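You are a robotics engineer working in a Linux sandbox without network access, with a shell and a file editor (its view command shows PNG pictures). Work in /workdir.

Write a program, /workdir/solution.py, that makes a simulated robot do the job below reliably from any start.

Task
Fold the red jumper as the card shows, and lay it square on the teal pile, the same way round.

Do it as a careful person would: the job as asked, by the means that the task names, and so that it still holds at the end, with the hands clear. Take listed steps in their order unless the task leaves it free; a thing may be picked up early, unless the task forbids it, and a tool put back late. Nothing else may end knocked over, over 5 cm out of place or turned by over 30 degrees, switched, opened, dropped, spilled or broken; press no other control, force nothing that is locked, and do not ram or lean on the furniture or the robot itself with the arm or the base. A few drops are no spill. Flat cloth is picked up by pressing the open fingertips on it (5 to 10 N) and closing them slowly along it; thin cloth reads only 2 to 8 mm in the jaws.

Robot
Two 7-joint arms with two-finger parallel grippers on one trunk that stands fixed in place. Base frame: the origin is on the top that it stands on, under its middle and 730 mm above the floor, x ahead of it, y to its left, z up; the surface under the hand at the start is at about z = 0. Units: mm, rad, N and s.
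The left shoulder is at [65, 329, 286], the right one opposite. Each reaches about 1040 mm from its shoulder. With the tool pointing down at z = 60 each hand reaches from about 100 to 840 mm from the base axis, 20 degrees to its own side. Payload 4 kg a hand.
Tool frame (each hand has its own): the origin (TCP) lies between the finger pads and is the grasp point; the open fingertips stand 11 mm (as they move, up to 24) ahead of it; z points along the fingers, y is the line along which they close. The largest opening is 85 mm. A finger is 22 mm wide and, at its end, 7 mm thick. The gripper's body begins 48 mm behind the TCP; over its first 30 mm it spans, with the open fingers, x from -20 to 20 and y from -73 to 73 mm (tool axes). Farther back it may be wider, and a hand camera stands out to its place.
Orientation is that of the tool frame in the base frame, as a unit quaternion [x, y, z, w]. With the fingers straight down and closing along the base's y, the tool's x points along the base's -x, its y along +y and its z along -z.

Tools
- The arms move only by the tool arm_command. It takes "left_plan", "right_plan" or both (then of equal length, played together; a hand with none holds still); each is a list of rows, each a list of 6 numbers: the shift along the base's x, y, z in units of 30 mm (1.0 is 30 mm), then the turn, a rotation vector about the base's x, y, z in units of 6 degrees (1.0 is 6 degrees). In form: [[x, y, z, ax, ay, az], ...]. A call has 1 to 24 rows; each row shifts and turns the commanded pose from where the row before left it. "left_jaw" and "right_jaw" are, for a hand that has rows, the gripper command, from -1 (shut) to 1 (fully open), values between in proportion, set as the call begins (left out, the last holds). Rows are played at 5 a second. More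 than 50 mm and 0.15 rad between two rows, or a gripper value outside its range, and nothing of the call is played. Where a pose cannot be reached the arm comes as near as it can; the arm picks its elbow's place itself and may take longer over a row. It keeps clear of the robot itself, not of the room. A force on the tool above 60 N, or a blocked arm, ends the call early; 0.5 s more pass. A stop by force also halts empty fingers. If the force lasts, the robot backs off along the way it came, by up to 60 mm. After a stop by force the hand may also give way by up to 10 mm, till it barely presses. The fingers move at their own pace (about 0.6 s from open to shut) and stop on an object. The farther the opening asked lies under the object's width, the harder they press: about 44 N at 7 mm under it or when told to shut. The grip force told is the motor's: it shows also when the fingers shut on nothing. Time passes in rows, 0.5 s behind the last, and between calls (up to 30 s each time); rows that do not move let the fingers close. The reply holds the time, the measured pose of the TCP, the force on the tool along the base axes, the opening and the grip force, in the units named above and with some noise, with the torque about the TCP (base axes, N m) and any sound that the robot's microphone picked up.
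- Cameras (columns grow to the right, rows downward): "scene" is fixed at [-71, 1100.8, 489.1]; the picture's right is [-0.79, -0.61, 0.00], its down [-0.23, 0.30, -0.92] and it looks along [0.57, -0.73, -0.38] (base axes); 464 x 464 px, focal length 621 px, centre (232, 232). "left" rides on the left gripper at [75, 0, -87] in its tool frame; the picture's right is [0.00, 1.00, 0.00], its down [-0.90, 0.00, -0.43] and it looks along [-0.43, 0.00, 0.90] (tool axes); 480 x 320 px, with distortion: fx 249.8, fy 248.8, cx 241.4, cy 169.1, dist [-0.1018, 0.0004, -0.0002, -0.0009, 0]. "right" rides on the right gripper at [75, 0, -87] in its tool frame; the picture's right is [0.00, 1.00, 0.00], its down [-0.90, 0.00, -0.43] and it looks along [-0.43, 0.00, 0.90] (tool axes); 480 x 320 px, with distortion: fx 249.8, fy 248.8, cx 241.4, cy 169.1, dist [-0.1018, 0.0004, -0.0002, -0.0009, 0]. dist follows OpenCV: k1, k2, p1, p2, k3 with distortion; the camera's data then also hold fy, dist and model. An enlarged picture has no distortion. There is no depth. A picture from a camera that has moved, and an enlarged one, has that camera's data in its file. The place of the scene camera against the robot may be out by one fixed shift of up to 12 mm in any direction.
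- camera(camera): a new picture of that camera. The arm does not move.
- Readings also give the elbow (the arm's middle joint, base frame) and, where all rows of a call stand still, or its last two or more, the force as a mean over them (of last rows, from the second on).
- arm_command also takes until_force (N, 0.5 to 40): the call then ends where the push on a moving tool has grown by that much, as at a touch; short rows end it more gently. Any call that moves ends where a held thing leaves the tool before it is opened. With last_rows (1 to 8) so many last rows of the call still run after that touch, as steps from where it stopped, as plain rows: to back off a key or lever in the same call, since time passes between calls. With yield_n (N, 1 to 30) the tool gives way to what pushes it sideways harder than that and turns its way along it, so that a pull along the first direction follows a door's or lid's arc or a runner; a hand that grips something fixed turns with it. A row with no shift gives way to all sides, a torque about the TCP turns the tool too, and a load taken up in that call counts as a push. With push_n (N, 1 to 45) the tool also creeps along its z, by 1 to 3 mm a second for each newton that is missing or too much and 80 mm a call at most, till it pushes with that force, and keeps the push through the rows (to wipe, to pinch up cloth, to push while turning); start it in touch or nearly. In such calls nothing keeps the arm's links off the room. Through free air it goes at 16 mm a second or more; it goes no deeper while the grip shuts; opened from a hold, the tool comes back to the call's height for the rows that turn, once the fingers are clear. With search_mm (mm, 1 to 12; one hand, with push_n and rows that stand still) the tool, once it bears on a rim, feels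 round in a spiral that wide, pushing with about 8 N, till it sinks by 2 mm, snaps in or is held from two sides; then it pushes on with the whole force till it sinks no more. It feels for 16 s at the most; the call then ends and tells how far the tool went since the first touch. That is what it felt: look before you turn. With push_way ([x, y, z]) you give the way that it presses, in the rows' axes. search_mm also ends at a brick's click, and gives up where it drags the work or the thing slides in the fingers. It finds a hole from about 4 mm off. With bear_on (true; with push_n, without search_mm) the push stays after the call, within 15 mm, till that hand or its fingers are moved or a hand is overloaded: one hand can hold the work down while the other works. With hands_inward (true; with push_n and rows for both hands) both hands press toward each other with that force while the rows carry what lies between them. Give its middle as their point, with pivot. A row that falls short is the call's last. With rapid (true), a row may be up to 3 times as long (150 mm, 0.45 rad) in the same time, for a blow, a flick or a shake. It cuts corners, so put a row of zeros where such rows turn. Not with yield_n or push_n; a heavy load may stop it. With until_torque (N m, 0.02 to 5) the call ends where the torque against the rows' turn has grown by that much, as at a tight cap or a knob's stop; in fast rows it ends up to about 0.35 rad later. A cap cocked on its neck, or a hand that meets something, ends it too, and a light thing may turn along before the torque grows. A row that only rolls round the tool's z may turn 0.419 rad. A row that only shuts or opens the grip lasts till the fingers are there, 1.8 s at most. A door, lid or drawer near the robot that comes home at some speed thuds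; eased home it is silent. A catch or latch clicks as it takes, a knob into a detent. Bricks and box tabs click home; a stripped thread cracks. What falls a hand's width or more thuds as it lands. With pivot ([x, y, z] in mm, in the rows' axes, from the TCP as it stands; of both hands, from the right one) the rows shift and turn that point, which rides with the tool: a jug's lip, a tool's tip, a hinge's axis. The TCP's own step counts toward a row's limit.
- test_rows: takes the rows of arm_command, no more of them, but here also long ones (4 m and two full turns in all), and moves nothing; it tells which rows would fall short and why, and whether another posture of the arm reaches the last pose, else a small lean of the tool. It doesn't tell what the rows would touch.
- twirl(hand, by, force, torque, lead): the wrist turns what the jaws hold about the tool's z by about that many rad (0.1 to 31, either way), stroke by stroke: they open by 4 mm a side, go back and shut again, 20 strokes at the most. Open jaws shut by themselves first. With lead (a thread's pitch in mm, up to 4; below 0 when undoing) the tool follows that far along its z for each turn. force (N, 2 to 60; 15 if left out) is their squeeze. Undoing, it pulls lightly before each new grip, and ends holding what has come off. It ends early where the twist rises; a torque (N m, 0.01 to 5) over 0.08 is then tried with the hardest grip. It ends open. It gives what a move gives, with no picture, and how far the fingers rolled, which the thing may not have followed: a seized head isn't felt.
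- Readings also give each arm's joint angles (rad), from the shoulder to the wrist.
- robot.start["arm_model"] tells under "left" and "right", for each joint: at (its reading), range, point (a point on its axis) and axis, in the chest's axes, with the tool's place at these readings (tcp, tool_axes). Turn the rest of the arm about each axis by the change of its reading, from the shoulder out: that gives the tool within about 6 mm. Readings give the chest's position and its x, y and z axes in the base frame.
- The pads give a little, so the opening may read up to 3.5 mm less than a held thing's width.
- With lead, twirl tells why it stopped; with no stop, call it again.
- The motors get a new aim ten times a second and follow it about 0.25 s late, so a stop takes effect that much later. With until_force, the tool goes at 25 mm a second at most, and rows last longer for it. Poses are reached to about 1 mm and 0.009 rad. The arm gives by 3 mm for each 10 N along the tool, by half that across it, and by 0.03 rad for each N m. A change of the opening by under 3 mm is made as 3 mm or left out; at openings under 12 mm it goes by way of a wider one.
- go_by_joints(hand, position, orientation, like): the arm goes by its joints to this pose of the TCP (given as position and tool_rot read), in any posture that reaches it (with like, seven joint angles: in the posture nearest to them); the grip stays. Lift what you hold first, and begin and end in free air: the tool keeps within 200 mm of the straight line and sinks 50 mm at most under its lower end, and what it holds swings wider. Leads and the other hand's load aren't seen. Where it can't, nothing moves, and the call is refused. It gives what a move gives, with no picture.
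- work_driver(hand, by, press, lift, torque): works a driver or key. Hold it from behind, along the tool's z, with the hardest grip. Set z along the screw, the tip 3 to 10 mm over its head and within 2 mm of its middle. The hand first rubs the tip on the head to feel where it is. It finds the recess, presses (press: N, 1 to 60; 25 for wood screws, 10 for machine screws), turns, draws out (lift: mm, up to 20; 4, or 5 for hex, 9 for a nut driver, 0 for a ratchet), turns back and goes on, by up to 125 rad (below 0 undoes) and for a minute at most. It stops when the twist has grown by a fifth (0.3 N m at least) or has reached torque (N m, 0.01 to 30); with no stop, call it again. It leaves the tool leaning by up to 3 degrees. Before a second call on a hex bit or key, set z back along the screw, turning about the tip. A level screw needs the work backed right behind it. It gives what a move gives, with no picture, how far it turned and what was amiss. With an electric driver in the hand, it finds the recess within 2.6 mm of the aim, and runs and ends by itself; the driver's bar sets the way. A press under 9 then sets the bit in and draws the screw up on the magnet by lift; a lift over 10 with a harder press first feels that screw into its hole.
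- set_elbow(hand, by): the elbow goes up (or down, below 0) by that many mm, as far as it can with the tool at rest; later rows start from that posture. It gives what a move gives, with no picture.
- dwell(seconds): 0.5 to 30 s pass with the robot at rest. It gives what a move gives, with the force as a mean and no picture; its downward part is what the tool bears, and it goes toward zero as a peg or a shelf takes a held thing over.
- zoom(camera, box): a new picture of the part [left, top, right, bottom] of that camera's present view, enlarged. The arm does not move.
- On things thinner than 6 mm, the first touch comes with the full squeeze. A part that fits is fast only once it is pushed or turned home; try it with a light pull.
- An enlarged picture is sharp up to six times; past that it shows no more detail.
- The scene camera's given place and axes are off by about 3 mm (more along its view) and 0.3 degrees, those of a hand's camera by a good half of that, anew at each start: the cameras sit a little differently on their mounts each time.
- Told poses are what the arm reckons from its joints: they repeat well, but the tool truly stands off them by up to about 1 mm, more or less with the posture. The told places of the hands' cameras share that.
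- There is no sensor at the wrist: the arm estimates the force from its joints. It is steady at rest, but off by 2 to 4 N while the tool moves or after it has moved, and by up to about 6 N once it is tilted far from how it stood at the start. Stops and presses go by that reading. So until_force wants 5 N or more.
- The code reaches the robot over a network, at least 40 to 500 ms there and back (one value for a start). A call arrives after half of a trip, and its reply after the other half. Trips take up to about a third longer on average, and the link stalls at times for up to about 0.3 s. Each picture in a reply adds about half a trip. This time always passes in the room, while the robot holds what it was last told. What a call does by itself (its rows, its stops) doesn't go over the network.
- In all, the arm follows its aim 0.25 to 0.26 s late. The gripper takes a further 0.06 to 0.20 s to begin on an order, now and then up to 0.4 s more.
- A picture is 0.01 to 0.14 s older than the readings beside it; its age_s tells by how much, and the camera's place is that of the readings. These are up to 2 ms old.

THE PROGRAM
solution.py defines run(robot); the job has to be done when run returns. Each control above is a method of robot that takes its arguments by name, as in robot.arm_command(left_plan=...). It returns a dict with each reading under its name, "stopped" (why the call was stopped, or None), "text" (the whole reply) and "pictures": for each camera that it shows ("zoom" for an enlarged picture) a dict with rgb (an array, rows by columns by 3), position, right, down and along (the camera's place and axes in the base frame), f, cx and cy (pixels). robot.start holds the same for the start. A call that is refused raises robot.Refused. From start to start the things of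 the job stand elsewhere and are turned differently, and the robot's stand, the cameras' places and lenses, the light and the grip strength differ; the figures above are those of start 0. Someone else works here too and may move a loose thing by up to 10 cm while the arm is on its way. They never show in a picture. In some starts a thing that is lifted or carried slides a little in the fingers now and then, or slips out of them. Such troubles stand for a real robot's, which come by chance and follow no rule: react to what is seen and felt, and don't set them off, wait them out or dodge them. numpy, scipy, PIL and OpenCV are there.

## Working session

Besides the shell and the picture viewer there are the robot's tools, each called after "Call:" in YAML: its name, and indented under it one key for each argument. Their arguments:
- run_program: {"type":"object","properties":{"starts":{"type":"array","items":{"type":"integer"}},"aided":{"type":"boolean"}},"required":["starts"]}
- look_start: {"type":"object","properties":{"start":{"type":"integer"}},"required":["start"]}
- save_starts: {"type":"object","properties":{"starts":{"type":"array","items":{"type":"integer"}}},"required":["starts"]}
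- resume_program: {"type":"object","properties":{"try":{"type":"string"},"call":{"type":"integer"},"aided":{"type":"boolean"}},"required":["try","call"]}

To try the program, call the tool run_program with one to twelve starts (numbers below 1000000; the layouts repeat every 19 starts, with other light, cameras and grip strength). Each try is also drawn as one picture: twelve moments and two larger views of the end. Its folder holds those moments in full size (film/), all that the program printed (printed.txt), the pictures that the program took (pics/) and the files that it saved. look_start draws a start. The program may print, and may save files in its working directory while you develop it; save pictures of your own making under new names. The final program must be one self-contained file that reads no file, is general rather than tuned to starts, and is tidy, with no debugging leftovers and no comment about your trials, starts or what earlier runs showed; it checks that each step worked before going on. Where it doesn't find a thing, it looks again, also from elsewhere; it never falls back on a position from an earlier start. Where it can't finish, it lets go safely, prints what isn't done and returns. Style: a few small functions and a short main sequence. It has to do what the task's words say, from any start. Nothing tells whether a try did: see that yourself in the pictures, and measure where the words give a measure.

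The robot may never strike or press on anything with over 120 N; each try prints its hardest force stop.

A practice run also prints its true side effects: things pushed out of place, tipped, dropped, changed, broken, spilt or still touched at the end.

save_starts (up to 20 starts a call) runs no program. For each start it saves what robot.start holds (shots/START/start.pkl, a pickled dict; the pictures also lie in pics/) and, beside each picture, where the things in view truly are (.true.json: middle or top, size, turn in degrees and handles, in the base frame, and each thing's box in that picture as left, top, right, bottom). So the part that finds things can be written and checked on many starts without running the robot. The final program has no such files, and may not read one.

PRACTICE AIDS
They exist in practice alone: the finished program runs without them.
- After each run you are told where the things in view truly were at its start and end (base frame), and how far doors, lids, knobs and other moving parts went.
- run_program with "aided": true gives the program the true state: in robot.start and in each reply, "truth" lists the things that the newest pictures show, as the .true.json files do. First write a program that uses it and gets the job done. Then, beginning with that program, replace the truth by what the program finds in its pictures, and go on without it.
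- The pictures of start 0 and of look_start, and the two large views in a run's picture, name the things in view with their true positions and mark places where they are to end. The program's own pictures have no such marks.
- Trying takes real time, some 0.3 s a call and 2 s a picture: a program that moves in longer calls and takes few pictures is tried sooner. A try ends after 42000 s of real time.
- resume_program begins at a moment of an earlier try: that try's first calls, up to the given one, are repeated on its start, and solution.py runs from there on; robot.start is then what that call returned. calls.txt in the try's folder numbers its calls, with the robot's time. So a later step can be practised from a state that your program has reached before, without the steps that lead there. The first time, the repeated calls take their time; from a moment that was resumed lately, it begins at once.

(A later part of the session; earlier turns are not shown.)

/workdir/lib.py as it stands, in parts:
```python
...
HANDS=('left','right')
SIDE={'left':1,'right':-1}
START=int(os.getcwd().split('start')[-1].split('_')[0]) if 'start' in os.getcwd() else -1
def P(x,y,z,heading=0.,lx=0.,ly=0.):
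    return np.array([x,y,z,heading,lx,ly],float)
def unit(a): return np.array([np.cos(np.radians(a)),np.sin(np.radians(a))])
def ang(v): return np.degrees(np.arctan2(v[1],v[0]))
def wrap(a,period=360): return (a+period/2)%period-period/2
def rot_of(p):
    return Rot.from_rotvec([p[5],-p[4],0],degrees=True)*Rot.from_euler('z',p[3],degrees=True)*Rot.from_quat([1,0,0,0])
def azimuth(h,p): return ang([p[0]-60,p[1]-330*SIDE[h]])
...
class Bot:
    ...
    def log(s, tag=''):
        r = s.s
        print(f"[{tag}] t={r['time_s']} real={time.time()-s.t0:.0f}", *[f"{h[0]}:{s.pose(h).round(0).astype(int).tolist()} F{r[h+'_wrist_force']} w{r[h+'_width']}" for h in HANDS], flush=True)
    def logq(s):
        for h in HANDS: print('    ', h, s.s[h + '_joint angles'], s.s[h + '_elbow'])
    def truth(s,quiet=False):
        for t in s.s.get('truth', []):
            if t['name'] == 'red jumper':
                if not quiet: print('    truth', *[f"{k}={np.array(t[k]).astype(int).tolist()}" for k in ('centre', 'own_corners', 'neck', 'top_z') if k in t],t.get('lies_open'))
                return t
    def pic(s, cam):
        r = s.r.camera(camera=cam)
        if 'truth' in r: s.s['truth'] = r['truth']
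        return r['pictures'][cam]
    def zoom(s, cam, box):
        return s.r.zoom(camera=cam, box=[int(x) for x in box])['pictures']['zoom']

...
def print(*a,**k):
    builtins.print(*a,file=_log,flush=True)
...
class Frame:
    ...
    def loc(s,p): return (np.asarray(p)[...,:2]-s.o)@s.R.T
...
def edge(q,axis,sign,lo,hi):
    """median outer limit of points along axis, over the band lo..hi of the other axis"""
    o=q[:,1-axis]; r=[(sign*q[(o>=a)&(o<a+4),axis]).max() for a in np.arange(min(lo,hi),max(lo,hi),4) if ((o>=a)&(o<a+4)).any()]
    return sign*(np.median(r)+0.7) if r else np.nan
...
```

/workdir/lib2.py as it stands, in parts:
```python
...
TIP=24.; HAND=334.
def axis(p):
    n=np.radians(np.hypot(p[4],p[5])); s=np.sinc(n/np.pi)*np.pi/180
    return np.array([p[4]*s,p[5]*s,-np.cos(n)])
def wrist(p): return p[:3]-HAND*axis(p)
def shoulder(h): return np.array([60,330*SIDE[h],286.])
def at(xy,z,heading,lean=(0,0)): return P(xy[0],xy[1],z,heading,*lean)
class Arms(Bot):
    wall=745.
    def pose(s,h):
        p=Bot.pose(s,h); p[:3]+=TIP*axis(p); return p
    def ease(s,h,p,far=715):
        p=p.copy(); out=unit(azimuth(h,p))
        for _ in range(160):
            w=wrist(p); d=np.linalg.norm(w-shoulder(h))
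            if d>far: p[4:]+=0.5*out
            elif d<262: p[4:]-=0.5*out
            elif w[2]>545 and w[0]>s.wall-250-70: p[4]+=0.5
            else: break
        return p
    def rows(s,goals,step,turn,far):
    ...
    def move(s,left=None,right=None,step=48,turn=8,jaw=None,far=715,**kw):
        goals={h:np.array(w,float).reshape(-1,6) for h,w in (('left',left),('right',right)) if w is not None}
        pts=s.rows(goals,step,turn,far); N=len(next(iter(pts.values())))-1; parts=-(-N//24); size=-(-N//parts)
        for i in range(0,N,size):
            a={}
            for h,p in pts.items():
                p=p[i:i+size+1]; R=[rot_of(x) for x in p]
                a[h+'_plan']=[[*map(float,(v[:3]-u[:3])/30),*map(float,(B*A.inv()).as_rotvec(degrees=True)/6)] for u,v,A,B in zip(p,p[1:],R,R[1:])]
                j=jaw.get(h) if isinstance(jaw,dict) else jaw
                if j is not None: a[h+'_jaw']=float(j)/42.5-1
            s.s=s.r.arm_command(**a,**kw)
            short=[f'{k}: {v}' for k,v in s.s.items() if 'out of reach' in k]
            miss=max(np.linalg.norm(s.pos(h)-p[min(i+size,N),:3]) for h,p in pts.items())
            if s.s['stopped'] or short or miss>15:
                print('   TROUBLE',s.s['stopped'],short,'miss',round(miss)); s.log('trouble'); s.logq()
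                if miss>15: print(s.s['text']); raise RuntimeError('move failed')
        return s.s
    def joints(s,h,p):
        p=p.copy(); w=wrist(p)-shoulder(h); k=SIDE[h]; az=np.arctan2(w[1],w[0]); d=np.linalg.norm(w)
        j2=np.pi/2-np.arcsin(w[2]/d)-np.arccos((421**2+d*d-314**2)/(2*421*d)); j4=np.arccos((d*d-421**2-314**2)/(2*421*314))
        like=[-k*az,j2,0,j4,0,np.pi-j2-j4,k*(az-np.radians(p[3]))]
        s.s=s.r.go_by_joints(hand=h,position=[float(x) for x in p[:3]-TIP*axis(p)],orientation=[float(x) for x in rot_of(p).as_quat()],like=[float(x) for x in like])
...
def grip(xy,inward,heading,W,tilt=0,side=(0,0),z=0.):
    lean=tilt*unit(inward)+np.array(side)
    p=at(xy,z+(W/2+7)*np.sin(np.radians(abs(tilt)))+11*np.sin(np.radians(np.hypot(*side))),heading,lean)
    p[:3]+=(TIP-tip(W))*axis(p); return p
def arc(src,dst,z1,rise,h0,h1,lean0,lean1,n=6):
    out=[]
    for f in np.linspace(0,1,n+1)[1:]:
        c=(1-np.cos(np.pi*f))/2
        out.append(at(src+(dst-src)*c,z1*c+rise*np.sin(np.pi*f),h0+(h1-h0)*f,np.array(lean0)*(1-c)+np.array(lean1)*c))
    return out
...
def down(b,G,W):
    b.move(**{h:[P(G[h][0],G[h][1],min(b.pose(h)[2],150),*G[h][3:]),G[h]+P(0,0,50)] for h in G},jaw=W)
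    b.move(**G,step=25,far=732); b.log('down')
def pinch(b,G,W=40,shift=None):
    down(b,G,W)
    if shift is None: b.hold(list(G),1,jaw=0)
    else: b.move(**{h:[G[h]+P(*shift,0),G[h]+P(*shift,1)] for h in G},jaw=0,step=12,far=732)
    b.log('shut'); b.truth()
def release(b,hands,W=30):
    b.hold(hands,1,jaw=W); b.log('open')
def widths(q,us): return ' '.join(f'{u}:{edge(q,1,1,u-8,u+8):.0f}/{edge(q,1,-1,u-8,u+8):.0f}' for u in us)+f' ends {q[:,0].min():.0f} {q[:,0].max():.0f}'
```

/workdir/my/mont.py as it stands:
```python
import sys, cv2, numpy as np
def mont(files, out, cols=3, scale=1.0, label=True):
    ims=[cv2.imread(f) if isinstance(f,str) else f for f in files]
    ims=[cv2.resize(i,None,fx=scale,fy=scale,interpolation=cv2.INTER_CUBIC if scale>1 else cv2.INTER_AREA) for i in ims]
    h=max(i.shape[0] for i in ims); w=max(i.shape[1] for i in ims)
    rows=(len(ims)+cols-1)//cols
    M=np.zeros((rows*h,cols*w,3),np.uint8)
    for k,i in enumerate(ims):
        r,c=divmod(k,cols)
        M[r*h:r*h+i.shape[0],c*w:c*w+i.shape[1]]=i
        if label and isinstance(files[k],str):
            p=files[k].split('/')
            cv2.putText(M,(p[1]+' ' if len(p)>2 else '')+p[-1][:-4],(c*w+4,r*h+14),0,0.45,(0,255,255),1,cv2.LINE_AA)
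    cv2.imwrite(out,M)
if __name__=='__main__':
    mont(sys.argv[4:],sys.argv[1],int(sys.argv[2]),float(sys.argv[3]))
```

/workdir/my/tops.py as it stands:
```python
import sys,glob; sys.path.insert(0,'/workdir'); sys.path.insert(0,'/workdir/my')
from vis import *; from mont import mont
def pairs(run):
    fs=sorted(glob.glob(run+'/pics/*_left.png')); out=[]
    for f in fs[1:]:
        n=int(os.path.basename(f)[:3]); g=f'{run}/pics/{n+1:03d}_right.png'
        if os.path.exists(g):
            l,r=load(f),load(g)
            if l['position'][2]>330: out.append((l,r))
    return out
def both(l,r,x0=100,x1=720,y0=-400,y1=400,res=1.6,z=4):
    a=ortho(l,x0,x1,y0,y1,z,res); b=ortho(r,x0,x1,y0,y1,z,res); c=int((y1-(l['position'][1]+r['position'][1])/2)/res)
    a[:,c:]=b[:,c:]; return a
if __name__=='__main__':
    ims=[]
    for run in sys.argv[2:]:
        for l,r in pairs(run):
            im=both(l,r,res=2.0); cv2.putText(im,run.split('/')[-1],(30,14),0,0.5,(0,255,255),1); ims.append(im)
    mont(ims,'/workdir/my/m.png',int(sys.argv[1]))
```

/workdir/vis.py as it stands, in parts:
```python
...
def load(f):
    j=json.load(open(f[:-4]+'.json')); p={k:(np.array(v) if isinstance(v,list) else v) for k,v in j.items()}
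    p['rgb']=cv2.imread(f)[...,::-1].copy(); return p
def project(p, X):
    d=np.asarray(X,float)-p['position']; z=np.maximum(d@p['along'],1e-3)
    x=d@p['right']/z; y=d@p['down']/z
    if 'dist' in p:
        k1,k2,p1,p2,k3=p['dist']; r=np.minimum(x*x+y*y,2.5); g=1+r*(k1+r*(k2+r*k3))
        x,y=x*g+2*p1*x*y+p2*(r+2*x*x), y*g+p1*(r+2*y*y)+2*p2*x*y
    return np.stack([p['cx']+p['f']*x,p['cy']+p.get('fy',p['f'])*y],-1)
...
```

View /workdir/my/m.png

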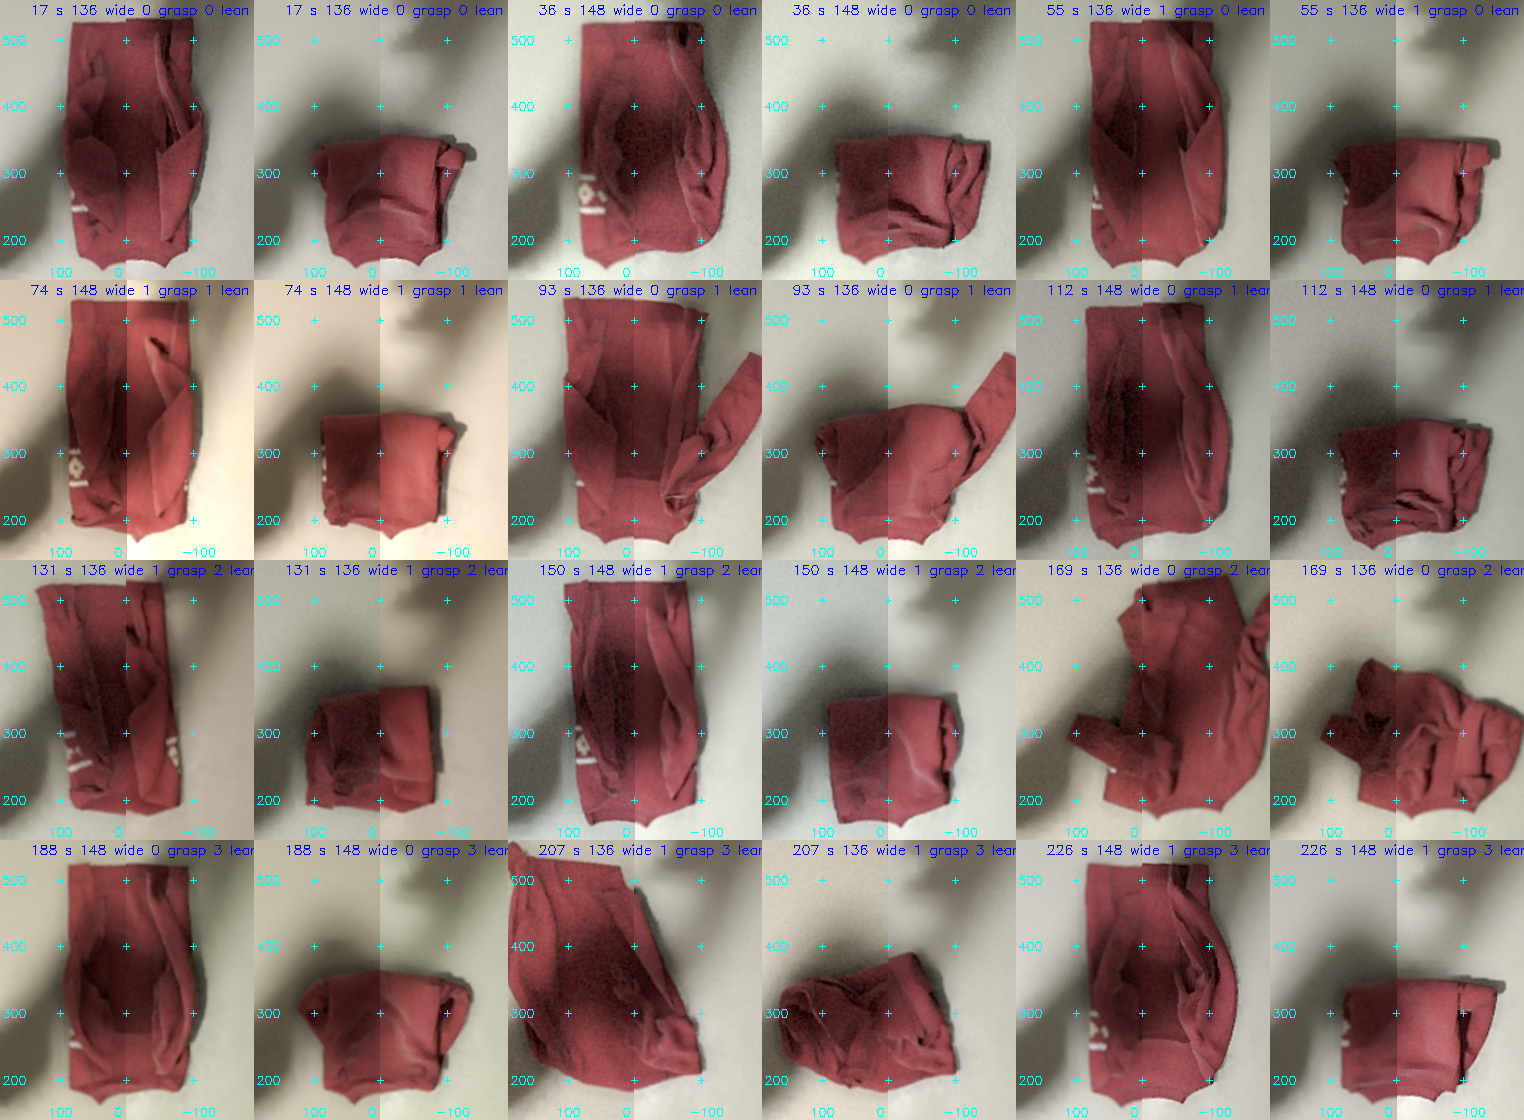

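```bash
cd /workdir && cat > my/last.py <<'E'
"""last.py cols scale prefix starts spec... ; spec = cam:index (from the end)"""
import sys,glob; sys.path.insert(0,'/workdir'); sys.path.insert(0,'/workdir/my')
import cv2,numpy as np
from mont import mont
ims=[]; H=int(sys.argv[2])
for s in sys.argv[4].split():
    run=glob.glob(f'/workdir/runs/{sys.argv[3]}*_start{s}')[0]
    for spec in sys.argv[5:]:
        cam,i=spec.split(':'); fs=sorted(glob.glob(f'{run}/pics/*_{cam}.png')); im=cv2.imread(fs[int(i)])
        im=cv2.resize(im,(int(H*1.4),H),interpolation=cv2.INTER_AREA); im=(255*(im/255.)**0.7).astype(np.uint8); cv2.putText(im,s,(4,14),0,0.5,(255,0,0),1); ims.append(im)
mont(ims,'/workdir/my/m.png',int(sys.argv[1]))
E
python3 my/last.py 4 270 014 "55 74 150 226" right:-2 right:-1 left:-1 zoom:-1
```

```text
(no output)
```

View /workdir/my/m.png

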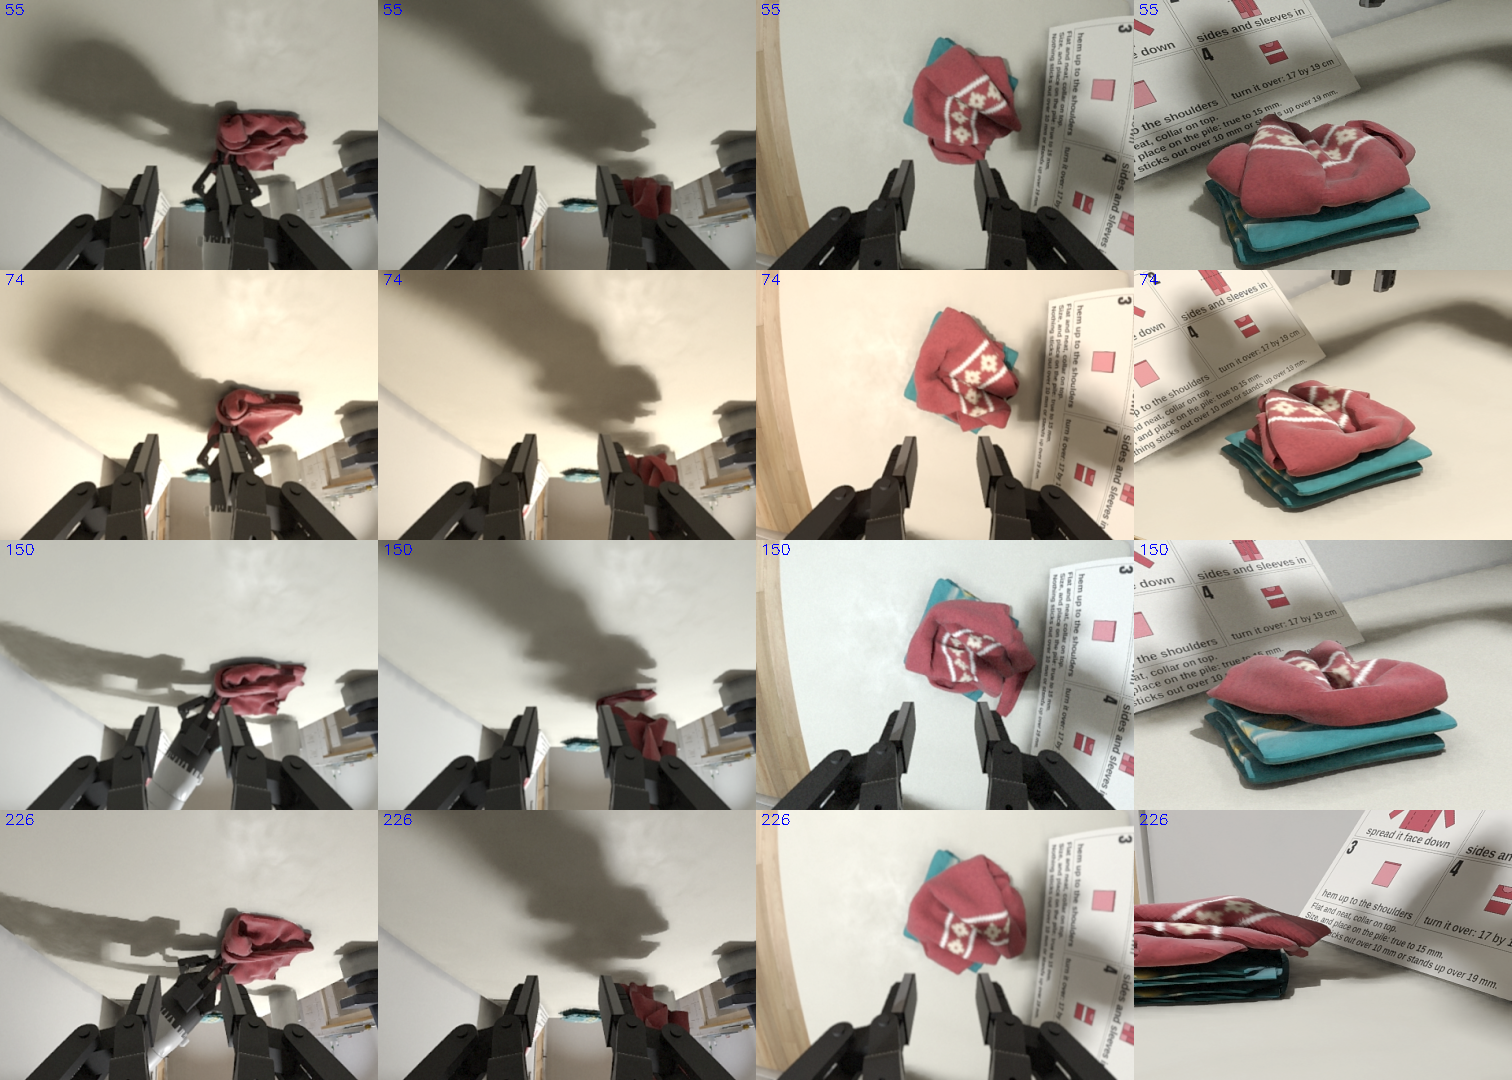

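```bash
cd /workdir
BOX="(180,640,-360,360)" RES=1.9 python3 my/stage.py 4 014 look2; python3 - <<'E'
import pickle,json,glob
s=pickle.load(open('/workdir/shots/17/start.pkl','rb'))
for j in s['arm_model']['right']['joints'] if 'joints' in s['arm_model']['right'] else s['arm_model']['right']: print(j)
print({k:v for k,v in s['arm_model']['right'].items() if k!='joints'})
for n in range(19):
    T={}
    for f in glob.glob(f'/workdir/shots/{n}/pics/*.true.json'):
        d=json.load(open(f)); d=d if isinstance(d,list) else d.get('things',d)
        for t in d: T[(t['name'],round(t['centre'][2]))]=t
    print(n,[(k[0][:8],[round(x) for x in t['centre'][:2]],t.get('turn',t.get('yaw'))) for k,t in T.items() if k[1]!=13])
print(t)
E
```

```text
at
range
point
axis
slides
tcp
tool_axes
{'at': [0.6723, 0.3091, -0.11729, 1.46747, 0.03613, 1.36712, 2.35166], 'range': [[-3.05433, 3.05433], [-2.19911, 2.19911], [-3.05433, 3.05433], [0.03491, 2.53073], [-3.05433, 3.05433], [-2.04204, 2.04204], [-3.05433, 3.05433]], 'point': [[60.0, -330.0, -128.3], [63.3, -334.2, 0.0], [117.4, -299.3, 200.4], [163.0, -255.0, 401.1], [301.9, -105.2, 359.2], [374.7, -31.3, 337.7], [374.6, -31.2, 170.3]], 'axis': [[0.0, 0.0, 1.0], [-0.6228, 0.7824, 0.0], [-0.238, -0.1895, -0.9526], [-0.7058, 0.7076, 0.0356], [-0.6883, -0.6967, 0.2022], [-0.7114, 0.7028, 0.0002], [0.0001, -0.0001, 1.0]], 'slides': [False, False, False, False, False, False, False], 'tcp': [374.5, -31.2, 28.2], 'tool_axes': [[-1.0, -0.0015, 0.0001], [-0.0015, 1.0, 0.0001], [-0.0001, 0.0001, -1.0]]}
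0 [('red jump', [374, 121], None)]
1 [('red jump', [493, 283], None), ('folded t', [336, 649], -54.0), ('folding ', [610, 670], -90.0)]
2 [('red jump', [384, -31], None), ('folding ', [554, 309], -90.0), ('folded t', [273, 418], -115.0)]
3 [('red jump', [531, 22], None), ('folding ', [605, 410], -89.0), ('folded t', [326, 434], -102.0)]
4 [('red jump', [293, 299], None)]
5 [('red jump', [423, -104], None), ('folding ', [557, 318], -89.0), ('folded t', [288, 343], -71.0)]
6 [('red jump', [479, -91], None), ('folded t', [331, 268], -66.0), ('folding ', [614, 325], -89.0)]
7 [('red jump', [355, 73], None), ('folding ', [459, 474], -92.0), ('folded t', [186, 491], -83.0), ('crank wh', [430, 235], -90.0), ('collar s', [460, 62], -90.0), ('loom pro', [340, 255], -90.0)]
8 [('red jump', [486, -28], None)]
9 [('red jump', [459, 272], None), ('folded t', [330, 678], -81.0), ('folding ', [610, 702], -90.0)]
10 [('red jump', [417, 257], None)]
11 [('red jump', [429, -15], None), ('folded t', [336, 388], -93.0), ('folding ', [607, 362], -89.0)]
12 [('red jump', [394, -89], None), ('folding ', [555, 346], -90.0), ('folded t', [272, 388], -111.0)]
13 [('red jump', [481, 312], None), ('folding ', [606, 684], -88.0), ('folded t', [328, 644], -90.0)]
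14 [('red jump', [441, 191], None), ('folded t', [278, 641], -123.0), ('folding ', [561, 670], -88.0)]
15 [('red jump', [530, -53], None), ('folded t', [320, 398], -109.0), ('folding ', [606, 446], -93.0)]
16 [('red jump', [496, 22], None), ('folding ', [604, 428], -89.0), ('folded t', [323, 444], -90.0)]
17 [('red jump', [502, 233], None), ('folding ', [610, 620], -90.0), ('folded t', [329, 684], -115.0)]
18 [('red jump', [409, 68], None), ('folded t', [285, 397], -97.0), ('folding ', [563, 459], -89.0)]
{'name': 'folded teal jumper', 'centre': [292.0, 403.0, 13.0], 'size': [184.0, 183.0, 26.0], 'yaw': -100.0, 'tilt': 0, 'foot_top_z': [-1.0, 27.0], 'box': [275, 69, 374, 104]}
```

View /workdir/my/m.png

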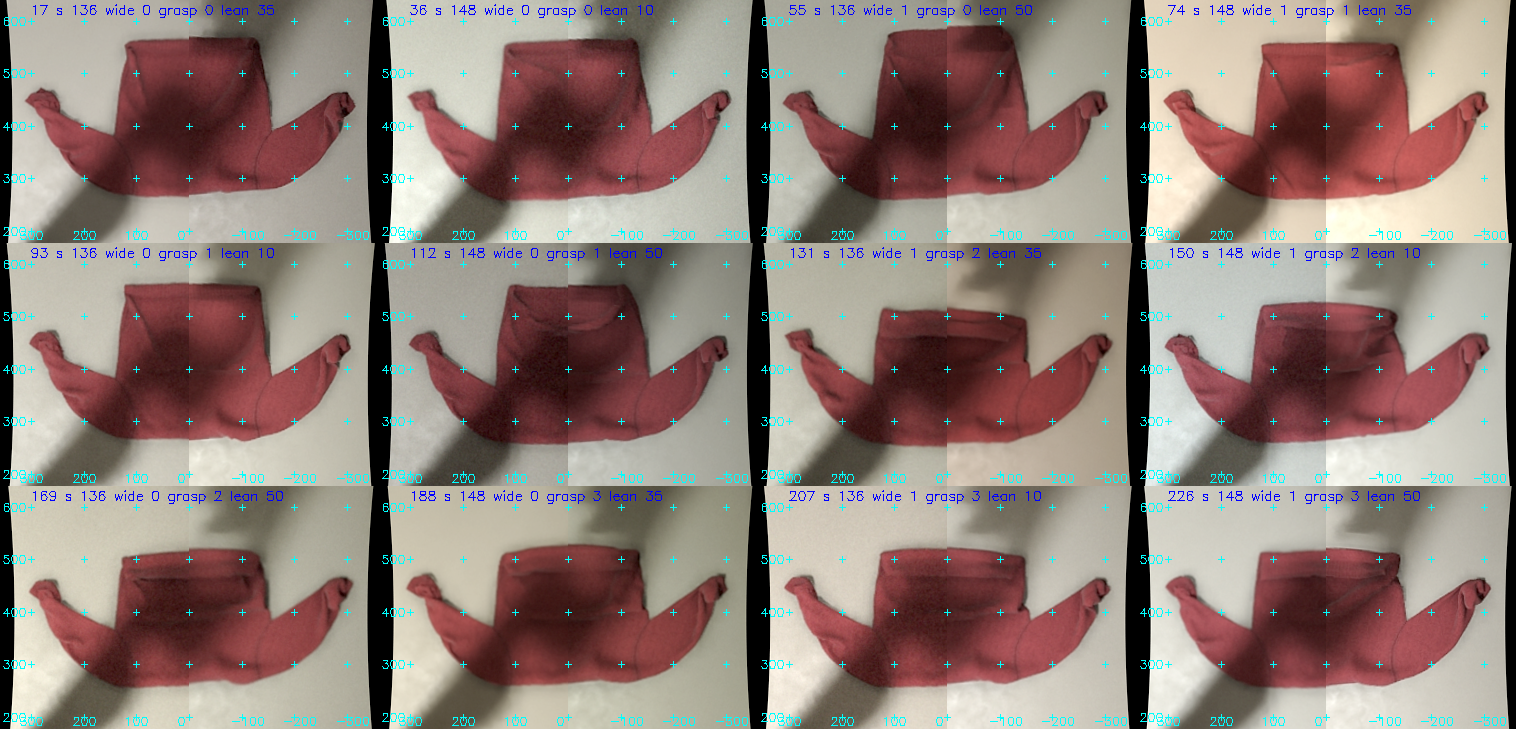

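```bash
cd /workdir && python3 - <<'E'
s=open('lib2.py').read()
s=s.replace("""        p=Bot.pose(s,h); p[:3]+=TIP*axis(p); return p
    def ease(s,h,p,far=715):
        p=p.copy(); out=unit(azimuth(h,p))
        for _ in range(160):
            w=wrist(p); d=np.linalg.norm(w-shoulder(h))
            if d>far: p[4:]+=0.5*out
""","""        p=Bot.pose(s,h); p[:3]+=TIP*axis(p)
        if h in s.last: p[3]=s.last[h]+wrap(p[3]-s.last[h])
        return p
    def ease(s,h,p,far=715):
        p=p.copy(); out=unit(azimuth(h,p))
        for _ in range(400):
            w=wrist(p); d=np.linalg.norm(w-shoulder(h))
            if h=='right' and w[0]<min(235,60+w[1]): p[4]-=0.5
            elif d>far: p[4:]+=0.5*out
""")
s=s.replace("    wall=745.\n","    wall=745.\n    last={}\n")
s=s.replace("            s.s=s.r.arm_command(**a,**kw)\n            short","            s.s=s.r.arm_command(**a,**kw)\n            for h,p in pts.items(): s.last[h]=p[min(i+size,N),3]\n            short")
s=s.replace("        like=[-k*az","        s.last[h]=p[3]; like=[-k*az")
s+='''
def runs(q,u0,u1,v=0):
    """left and right limits of the unbroken stretch of cloth round v, over u0..u1"""
    out=[]
    for a in np.arange(u0,u1,4):
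        x=np.sort(q[(q[:,0]>=a)&(q[:,0]<a+4),1])
        if len(x)<5: continue
        parts=np.split(x,np.where(np.diff(x)>4)[0]+1); p=min(parts,key=lambda p:abs(p-v).min()); out.append((p[-1]+0.7,p[0]-0.7))
    return np.median(out,axis=0)
def held(xy,z,a,heading,side=0,roll=0):
    """tips at xy,z; the tool points by side toward +v of a frame turned by a, then all is rolled so that it points by roll toward +u"""
    R=Rot.from_euler('z',a,degrees=True)*Rot.from_euler('y',-roll,degrees=True)*rot_of(P(0,0,0,heading,0,side))
    t=R.apply([0,0,1]); n=np.hypot(t[0],t[1]); lean=t[:2]/max(n,1e-9)*np.degrees(np.arctan2(n,-t[2]))
    x=(Rot.from_rotvec([lean[1],-lean[0],0],degrees=True).inv()*R).apply([1,0,0])
    return at(xy,z,a+heading+wrap(ang(x)-a-heading),lean)
'''
open('lib2.py','w').write(s)
E
cat > solution.py <<'E'
import sys; sys.path.insert(0,'/workdir')
from lib2 import *
def hung_frame(pts,yc):
    F=Frame((pts[abs(pts[:,1]-yc)<70,0].min(),yc),0)
    for _ in range(2):
        q=F.loc(pts); u=edge(q,0,1,-80,80); l,r=runs(q,u-16,u-6)
        if l-r>272: l,r=(l,l-254) if abs(l)<abs(r) else (r+254,r)
        F=Frame(F.o,F.a+np.degrees(np.arctan2((l+r)/2,u)))
    return F,u
def shut(b,G,shift):
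    b.move(**{h:[G[h]+P(*shift[h],0),G[h]+P(*shift[h],1)] for h in G},jaw=0,step=12,far=732); b.log('shut')
def run(robot):
    b=Arms(robot); t=b.truth(); V=((START-17)//19)%12
    method=['B115','B65','tuck'][V%3]; gv=V//3; shake=V%2; print('variant',method,'grasp',gv,'shake',shake)
    oc=np.array(t['own_corners']); c=np.array(t['centre'])
    b.joints('right',P(380,-100,200,0)); b.joints('left',P(400,300,200,0))
    G={}; H={'left':90,'right':-90}
    for h,q in zip(HANDS,oc[:2]):
        d=(q-c)[:2]; d/=np.linalg.norm(d); G[h]=grip(q[:2]-12*d,0,ang(d),30,z=1)
    pinch(b,G,30)
    def both(*way,hd=H,**kw):
        b.move(left=[P(x,s,z,hd['left']) for x,s,z in way],right=[P(x,-s,z,hd['right']) for x,s,z in way],**kw)
    b.move(left=[G['left']+P(-20,0,100),P(400,330,200,90),P(330,335,330,90)],right=[G['right']+P(-30,-30,100),P(400,-100,200,-60),P(330,-335,330,-90)]); b.log('up')
    both((215,335,310),(220,335,270),(290,335,185),(400,320,72),(490,285,16)); b.log('laid')
    release(b,HANDS,40)
    pts=halves(look(b,'look1',x=340)); mid=np.median(pts[:,1]); pts=pts[abs(pts[:,1]-mid)<180]
    hem={h:pts[np.argmax(pts@[-1,0.6*SIDE[h]])] for h in HANDS}; print('hem',hem)
    G={h:grip(hem[h]+[10,-16*SIDE[h]],0,90*SIDE[h],36,z=1) for h in HANDS}
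    pinch(b,G,36)
    s=np.linalg.norm(G['left'][:2]-G['right'][:2])/2; x0=(G['left'][0]+G['right'][0])/2
    both((x0+40,s,96),(x0+150,s,165),(x0+250,s,120),(x0+300,s,25)); b.log('flipped')
    release(b,HANDS,36)
    q=halves(look(b,'look2')); top=edge(q,0,-1,-110,-90)/2+edge(q,0,-1,90,110)/2; vc=runs(q,top+150,top+190).mean(); s=132; print('top',top,'vc',vc)
    G={h:grip((edge(q,0,-1,vc+SIDE[h]*(s-8),vc+SIDE[h]*(s+8))+13,vc+SIDE[h]*s),0,0,28,z=1) for h in HANDS}
    pinch(b,G,28)
    def hang(way,**kw): b.move(**{h:[P(x,s*SIDE[h],z,0,l,-8*SIDE[h]) for x,z,l in way] for h in HANDS},**kw)
    hang([(370,150,0),(440,385,25),(520,410,40)])
    if shake: hang([(520,375,40),(520,420,40)]*3)
    hang([(570,385,45),(570,335,45),(430,185,20),(315,75,-10),(230,10,-25)]); b.log('laid')
    release(b,HANDS,28)
    pts=halves(look(b,'look3',x=360)); F,end=hung_frame(pts,0); q=F.loc(pts); print('frame',F.o,F.a,widths(q,(55,100,160,220,280,end-15)))
    if method!='tuck':
        G={}; way={}; v1=int(method[1:])
        for h in HANDS:
            k=SIDE[h]; z=q[(k*q[:,1]>np.interp(q[:,0],[200,360],[160,142]))&(q[:,0]>220)]
            if len(z)<20: continue
            u=np.percentile(z[:,0],99); outer=edge(z,1,k,u-25,u-8); cuff=np.array([u-9,outer-18*k]); root=np.array([50,155*k]); L=np.linalg.norm(cuff-root)-4; print('cuff',h,cuff,L)
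            G[h]=grip(F.w(*cuff),0,F.a+90*k,30,z=1); d=unit(-k*np.degrees(np.arcsin((155-v1)/L))); side=-6*k*unit(F.a+90)
            way[h]=[at(F.w(*(cuff-[12,0])),55,G[h][3]),at(F.w(*(root+0.88*L*d)),85,G[h][3],side),at(F.w(*(root+0.97*L*d)),35,G[h][3],side-20*unit(F.a)),at(F.w(*(root+L*d)),12,G[h][3],side-20*unit(F.a))]
        if G:
            b.move(**{h:P(420,150*SIDE[h],170,90*SIDE[h]) for h in HANDS})
            pinch(b,G,30); b.move(**way,step=35); release(b,list(G),24)
            b.move(**{h:b.pose(h)+P(20,0,30) for h in G})
            q=F.loc(halves(look(b,'lookT',x=360))); print('edges',widths(q,(55,100,160,220,280,end-15)))
    for k in (1,-1):
        near,far=('left','right') if k>0 else ('right','left')
        inward=F.a-90*k; G={}; way={}; a=26; W=36; ln=90
        for h,u in ((near,58),(far,end-17)):
            e=np.clip(k*runs(q,u-8,u+8)[int(k<0)],115,185 if h==near else 140); side=(-4 if h==near else 0)*unit(F.a)
            G[h]=grip(F.w(u,k*(e-a+W/2)),inward,F.a,W,6,side); r=max(e-a-ln,5); print('side',k,h,'e',e,'r',r)
            way[h]=arc(F.w(u,k*(e-a)),F.w(u,k*(ln-r)),18 if h==near else 12,r+10,F.a,F.a,G[h][4:],-25*unit(inward)+side)
        b.move(**{near:P(G[near][0]+20,G[near][1],170,*G[near][3:]),far:P(450,-k*130,170,F.a)})
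        b.move(**{far:P(G[far][0],G[far][1],100,*G[far][3:])})
        down(b,G,W); shut(b,G,{h:unit(inward)*W/2 for h in G})
        b.move(**way,step=30); b.log('folded')
        release(b,HANDS,26)
        b.move(**{h:[b.pose(h)+P(*(22*unit(inward)),14),b.pose(h)+P(*(30*unit(inward)),90)] for h in HANDS})
        b.move(**{far:P(480,-k*160,170,0),near:P(270,k*140,170,0)})
        q=F.loc(halves(look(b,'side',x=360),z=8)); print('edges',widths(q,(30,55,100,160,220,280,end-15)))
    mid0=runs(q,45,65).mean(); mid=runs(q,end-25,end-8).mean()
    G={}; way={}
    for h in HANDS:
        k=SIDE[h]; z=q[k*(q[:,1]-(mid+mid0)/2)>105]
        if len(z)<120: continue
        root=np.array([60,mid0+10*k]); d=np.linalg.norm(z-root,axis=1); tipp=z[d>d.max()-25].mean(0); back=z[(d>d.max()-70)&(d<d.max()-40)]
        a=ang(tipp-(back.mean(0) if len(back) else root)); L=np.linalg.norm(tipp-root); print('cuff',h,tipp,a,L)
        G[h]=grip(F.w(*tipp),0,F.a+a,34,z=1); a0=ang(tipp-root); a1=np.degrees(np.arcsin((mid+30*k-root[1])/L)); side=-12*k*unit(F.a+90)
        way[h]=[at(F.w(*(root+r*L*unit(a0+(a1-a0)*f))),z,F.a+a*(1-f),side*f) for r,f,z in ((0.92,0,65),(0.76,0.4,135),(0.76,1,135),(0.92,1,60),(0.98,1,18))]
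    if G:
        b.move(**{h:P(400,200*SIDE[h],170,60*SIDE[h]) for h in HANDS})
        pinch(b,G,34); b.move(**way,step=35); b.log('tucked'); release(b,list(G),26)
        q=F.loc(halves(look(b,'lookT',x=360),z=8)); print('edges',widths(q,(30,55,100,160,220,280,end-15)))
    top=q[abs(q[:,1]-mid0)<60,0].min()
    a,W=26,36; G={}; way={}
    for h in HANDS:
        k=SIDE[h]; v=mid+62*k; end=edge(q,0,1,v-10,v+10); side=-10*k*unit(F.a+90)
        G[h]=grip(F.w(end-a+W/2,v),F.a+180,F.a+90*k,W,6,side); u1=top+22+a
        way[h]=arc(F.w(end-a,v),F.w(u1,mid0+62*k),26,(end-a-u1)*0.43,G[h][3],G[h][3],G[h][4:],25*unit(F.a)+side,8)
    b.move(**{h:P(420,130*SIDE[h],160,90*SIDE[h]) for h in HANDS})
    pinch(b,G,W,shift=unit(F.a+180)*W/2)
    b.move(**way,step=35); b.log('hem')
    release(b,HANDS,28)
    b.move(**{h:b.pose(h)+P(*(-25*unit(F.a)),14) for h in HANDS})
    q=F.loc(halves(look(b,'hemmed',x=340),z=14)); print('package',widths(q,(40,80,120,160)))
    a,phi,roll,e=[(42,25,32,1),(42,55,32,1),(32,55,10,1),(32,55,32,-1)][gv]
    W=a+10; s=64; top=q[:,0].min(); end=edge(q,0,1,-40,40); length=end-top
    mid=runs(q,top+45,top+70).mean() if e>0 else runs(q,end-60,end-30).mean()
    G={}; side={'left':-8,'right':phi}; u0={}
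    for h in HANDS:
        v=mid+s*SIDE[h]; u0[h]=edge(q,0,-e,v-10,v+10)+e*a
        G[h]=grip(F.w(u0[h]-e*W/2,v),F.a+90-90*e,F.a+90,W,3,side[h]*unit(F.a+90),z=-1)
    b.move(left=P(330,150,170,90),right=P(380,-150,170,0,0,10))
    b.move(right=P(G['right'][0],G['right'][1]-30,130,*G['right'][3:]))
    down(b,G,W); shut(b,G,{h:e*unit(F.a)*(W/2-5) for h in G}); b.logq()
    u=np.mean(list(u0.values())); L=end-u if e>0 else u-top; T=Frame((329,684),-25)
    def carry(way,**kw): b.move(**{h:[held(Frame(o,A).w(0,(s+1)*SIDE[h]),z,A,90,side[h],r) for o,z,A,r in way] for h in HANDS},step=35,turn=6,**kw)
    carry([(F.w(u+e*du,mid),z,F.a,0) for du,z in ((15,60),(60,125),(95,175),(100,240))]); b.log('lifted'); b.truth()
    t0=-e*98; t1=e*(length/2)-e*(length-L)
    carry([((340,350),250,F.a/2+T.a/2,0),(T.w(0,-60),255,T.a,0),(T.w(t0,0),L+85,T.a,0)]); b.log('over'); b.logq(); b.pic('scene')
    carry([(T.w(t0+f*(t1-t0),0),72+g*(L-15),T.a,-e*roll*min(1.3*f,1)) for f,g in ((0.03,1),(0.3,0.83),(0.62,0.55),(0.88,0.24),(1,0))]); b.log('placed'); b.logq(); b.pic('scene'); b.truth()
    release(b,HANDS,36)
    d=e*unit(T.a); b.move(**{h:[b.pose(h)+P(*(28*d),16),b.pose(h)+P(*(36*d),80)] for h in HANDS},step=30)
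    b.move(right=P(380,330,200,70,0,30),left=P(320,740,220,90))
    b.move(left=P(329,650,330,90,0,11),right=P(380,100,200,60,0,20),step=35); b.log('end'); b.pic('left'); pic=b.pic('scene'); b.truth()
    u,v=project(pic,[329,684,60]); b.zoom('scene',np.clip([u-130,v-100,u+130,v+100],0,464))
E
cat > my/dry.py <<'E'
"""dry run of solution.py against a fake robot with made-up silhouettes"""
import sys; sys.path.insert(0,'/workdir')
import numpy as np, pickle, lib, lib2
from scipy.spatial.transform import Rotation as Rot
def ik(h,p,R):
    S=lib2.shoulder(h); w=p-310*R.apply([0,0,1]); d=min(np.linalg.norm(w-S),734.9); n=(w-S)/np.linalg.norm(w-S)
    al=(421**2-314**2+d*d)/(2*d); up=np.array([0,0,1.])-n[2]*n; up/=np.linalg.norm(up); E=S+al*n+np.sqrt(max(421**2-al*al,0))*up
    f=(w-E)/np.linalg.norm(w-E); side=np.cross(up,n); z=R.apply([0,0,1]); j6=np.arccos(f@z); ax=np.cross(f,z); ax/=np.linalg.norm(ax)
    j5=np.arctan2(np.cross(side,ax)@f,side@ax); x0=np.cross(ax,z)*-1; x=R.apply([1,0,0]); j7=np.arctan2(np.cross(x0,x)@z,x0@x)
    return w,E,np.linalg.norm(w-S),j5,j6,j7
class Fake:
    def __init__(s):
        s.start=pickle.load(open('/workdir/shots/17/start.pkl','rb')); s.start['truth']=[dict(name='red jumper',centre=[502.,233,24],own_corners=[[504,330,5],[601,158,3]],neck=[0,0,0])]; s.st=dict(s.start); s.n=0
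    def out(s): s.st['stopped']=None; return dict(s.st)
    def fix(s,h,hd=None):
        p=np.array(s.st[h+'_position']); R=Rot.from_quat(s.st[h+'_tool_rot']); w,E,d,j5,j6,j7=ik(h,p,R); s.st[h+'_joint angles']=np.round([0,0,0,0,j5,j6,j7],2).tolist()
        if d>733 or d<250 or abs(j7)>2.8 or j6>2 or j6<0.15 or abs(j5)>2.6: print('KIN',h,p.round(),w.round(),round(d),np.round([j5,j6,j7],2))
        return w
    def go_by_joints(s,hand,position,orientation,like): s.st[hand+'_position']=position; s.st[hand+'_tool_rot']=orientation; s.fix(hand); return s.out()
    def arm_command(s,**a):
        n=len(a.get('left_plan',a.get('right_plan'))); assert n<=24; s.n+=n
        for i in range(n):
            for h in lib.HANDS:
                if h+'_plan' in a:
                    r=np.array(a[h+'_plan'][i]); assert np.linalg.norm(r[:3])*30<=50 and np.radians(np.linalg.norm(r[3:])*6)<=0.15,r
                    s.st[h+'_position']=s.st[h+'_position']+r[:3]*30; s.st[h+'_tool_rot']=(Rot.from_rotvec(r[3:]*6,degrees=True)*Rot.from_quat(s.st[h+'_tool_rot'])).as_quat()
            w=[s.fix(h) for h in lib.HANDS]
            if np.linalg.norm(w[0]-w[1])<150: print('WRISTS',np.round(w))
        return s.out()
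    def camera(s,camera): return s.start
import solution as S
def box(x0,x1,w): g=np.mgrid[x0:x1:2,-w:w+1:2].reshape(2,-1).T; return g.astype(float)
sl=lambda k:np.vstack([box(310+t*115-20,310+t*115+20,20)+[0,k*(148+150*t)] for t in np.linspace(0,1,9)])
tr=lambda k:np.vstack([box(300+t*130-20,300+t*130+20,20)+[0,k*(60+150*t)] for t in np.linspace(0,1,9)])
V=int(sys.argv[1]); tag=[0]; L=S.look; cnt={}
def look(b,t,**k): tag[0]=t; cnt[t]=cnt.get(t,0)+1; return L(b,t,**k)
def halves(*a,**k):
    t=tag[0]; hung=np.vstack([box(180,535,128),box(210,480,185)])
    if t=='side': return np.vstack([box(180,535,87),box(180,535,80)-[0,50],box(210,480,80)-[0,95]]) if cnt[t]==1 else np.vstack([box(180,535,87)]+([tr(1),tr(-1)] if V%3==2 else []))
    return {'look1':box(235,400,128),'look2':np.vstack([box(290,560,140),sl(1),sl(-1)]),'look3':hung,'lookT':box(180,535,87) if 'side' in cnt else hung,'hemmed':box(180,367,87)}[t]
S.look=look; S.halves=halves; S.START=17+19*V
Fake.zoom=lambda s,camera,box:{'pictures':{'zoom':0}}
f=Fake(); S.run(f); print('rows',f.n)
E
for v in 0 4 8 11; do echo V $v; python3 my/dry.py $v 2>&1 | grep -E "KIN|WRISTS|rows|Error|error|assert|over|placed" | cut -c1-170| head -14; done
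```

```text
V 0
KIN left [285.  66. 141.] [189. 119. 431.] 287 [0.64 0.29 3.1 ]
KIN right [285. -66. 141.] [ 189. -119.  431.] 287 [-0.64  0.29 -3.1 ]
KIN left [230.  85. 147.] [157.  94. 448.] 302 [ 0.4   0.55 -3.09]
KIN right [230. -85. 147.] [157. -94. 448.] 302 [-0.4   0.55  3.09]
KIN left [194.  67.  55.] [179. 107. 362.] 264 [-0.2   0.1  -2.46]
KIN left [194.  66.  39.] [181. 105. 346.] 262 [-0.45  0.04 -2.21]
KIN left [195.  66.  22.] [182. 102. 330.] 262 [-2.24  0.02 -0.41]
KIN left [205.  66.  22.] [191. 106. 329.] 263 [-2.42  0.04 -0.19]
KIN left [215.  67.  22.] [199. 110. 328.] 264 [-2.49  0.05 -0.09]
KIN left [215.  67.  23.] [199. 110. 329.] 264 [-2.43  0.05 -0.15]
[over] t=0.0 real=0 l:[268, 784, 230, 65, -3, -7] F[0.0, 0.0, 0.0] w85.2 r:[213, 667, 230, 65, -5, 68] F[0.0, 0.0, 0.0] w85.2
[placed] t=0.0 real=0 l:[404, 721, 72, 67, -32, 6] F[0.0, 0.0, 0.0] w85.2 r:[349, 603, 72, 58, -7, 64] F[0.0, 0.0, 0.0] w85.2
rows 480
V 4
KIN left [285.  66. 141.] [189. 119. 431.] 287 [0.64 0.29 3.1 ]
KIN right [285. -66. 141.] [ 189. -119.  431.] 287 [-0.64  0.29 -3.1 ]
KIN left [230.  85. 147.] [157.  94. 448.] 302 [ 0.4   0.55 -3.09]
KIN right [230. -85. 147.] [157. -94. 448.] 302 [-0.4   0.55  3.09]
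KIN left [194.  66.  47.] [181. 105. 354.] 265 [-0.24  0.08 -2.41]
KIN left [195.  66.  22.] [182. 102. 330.] 262 [-2.24  0.02 -0.41]
KIN left [205.  66.  22.] [191. 106. 329.] 263 [-2.42  0.04 -0.19]
KIN left [215.  67.  22.] [199. 110. 328.] 264 [-2.49  0.05 -0.09]
KIN left [215.  67.  23.] [199. 110. 329.] 264 [-2.43  0.05 -0.15]
KIN right [300. -84. 165.] [ 314. -327.  357.] 264 [ 1.36  0.93 -2.81]
KIN right [316. -85. 189.] [ 316. -339.  367.] 269 [ 1.36  0.99 -2.82]
KIN right [310. 331. 265.] [243.  87. 444.] 482 [ 2.19  0.15 -2.28]
KIN right [304. 363. 266.] [231. 121. 445.] 508 [ 2.17  0.07 -2.21]
KIN right [298. 395. 266.] [221. 155. 446.] 535 [ 0.49  0.02 -0.49]
V 8
KIN left [285.  66. 141.] [189. 119. 431.] 287 [0.64 0.29 3.1 ]
KIN right [285. -66. 141.] [ 189. -119.  431.] 287 [-0.64  0.29 -3.1 ]
KIN left [230.  85. 147.] [157.  94. 448.] 302 [ 0.4   0.55 -3.09]
KIN right [230. -85. 147.] [157. -94. 448.] 302 [-0.4   0.55  3.09]
KIN left [189.  67.  57.] [176. 105. 364.] 265 [-0.14  0.12 -2.53]
KIN left [189.  66.  40.] [177. 102. 348.] 263 [-0.28  0.06 -2.39]
KIN left [190.  66.  23.] [178. 100. 331.] 263 [-1.45  0.02 -1.22]
KIN left [198.  66.  23.] [185. 103. 331.] 263 [-1.86  0.02 -0.78]
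KIN left [205.  67.  23.] [192. 105. 331.] 264 [-2.02  0.03 -0.59]
KIN left [205.  67.  24.] [192. 105. 332.] 265 [-1.88  0.03 -0.74]
KIN right [307. -84. 189.] [ 310. -336.  370.] 264 [ 1.35  0.98 -2.8 ]
KIN right [310. 331. 265.] [243.  87. 444.] 482 [ 2.19  0.15 -2.28]
KIN right [304. 363. 266.] [231. 121. 445.] 508 [ 2.17  0.07 -2.21]
KIN right [298. 395. 266.] [221. 155. 446.] 535 [ 0.49  0.02 -0.49]
V 11
KIN left [285.  66. 141.] [189. 119. 431.] 287 [0.64 0.29 3.1 ]
KIN right [285. -66. 141.] [ 189. -119.  431.] 287 [-0.64  0.29 -3.1 ]
KIN left [230.  85. 147.] [157.  94. 448.] 302 [ 0.4   0.55 -3.09]
KIN right [230. -85. 147.] [157. -94. 448.] 302 [-0.4   0.55  3.09]
KIN right [ 357. -112.  144.] [ 371. -365.  321.] 314 [ 1.26  1.01 -2.84]
KIN right [357. -97. 144.] [ 371. -350.  321.] 313 [ 1.31  1.   -2.84]
KIN right [357. -82. 144.] [ 371. -335.  321.] 313 [ 1.36  0.99 -2.84]
KIN right [357. -82. 120.] [ 371. -335.  297.] 311 [ 1.41  0.98 -2.93]
KIN right [357. -82.  96.] [ 371. -335.  273.] 311 [ 1.46  0.97 -3.03]
KIN right [357. -82.  72.] [ 371. -335.  249.] 313 [ 1.51  0.96 -3.11]
KIN right [357. -82.  55.] [ 371. -335.  233.] 315 [1.54 0.96 3.12]
KIN right [357. -82.  38.] [ 371. -335.  216.] 318 [1.57 0.96 3.06]
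KIN right [357. -82.  22.] [ 371. -335.  199.] 322 [1.6  0.96 3.02]
KIN right [349. -82.  22.] [ 363. -335.  199.] 315 [1.62 0.96 2.98]
```

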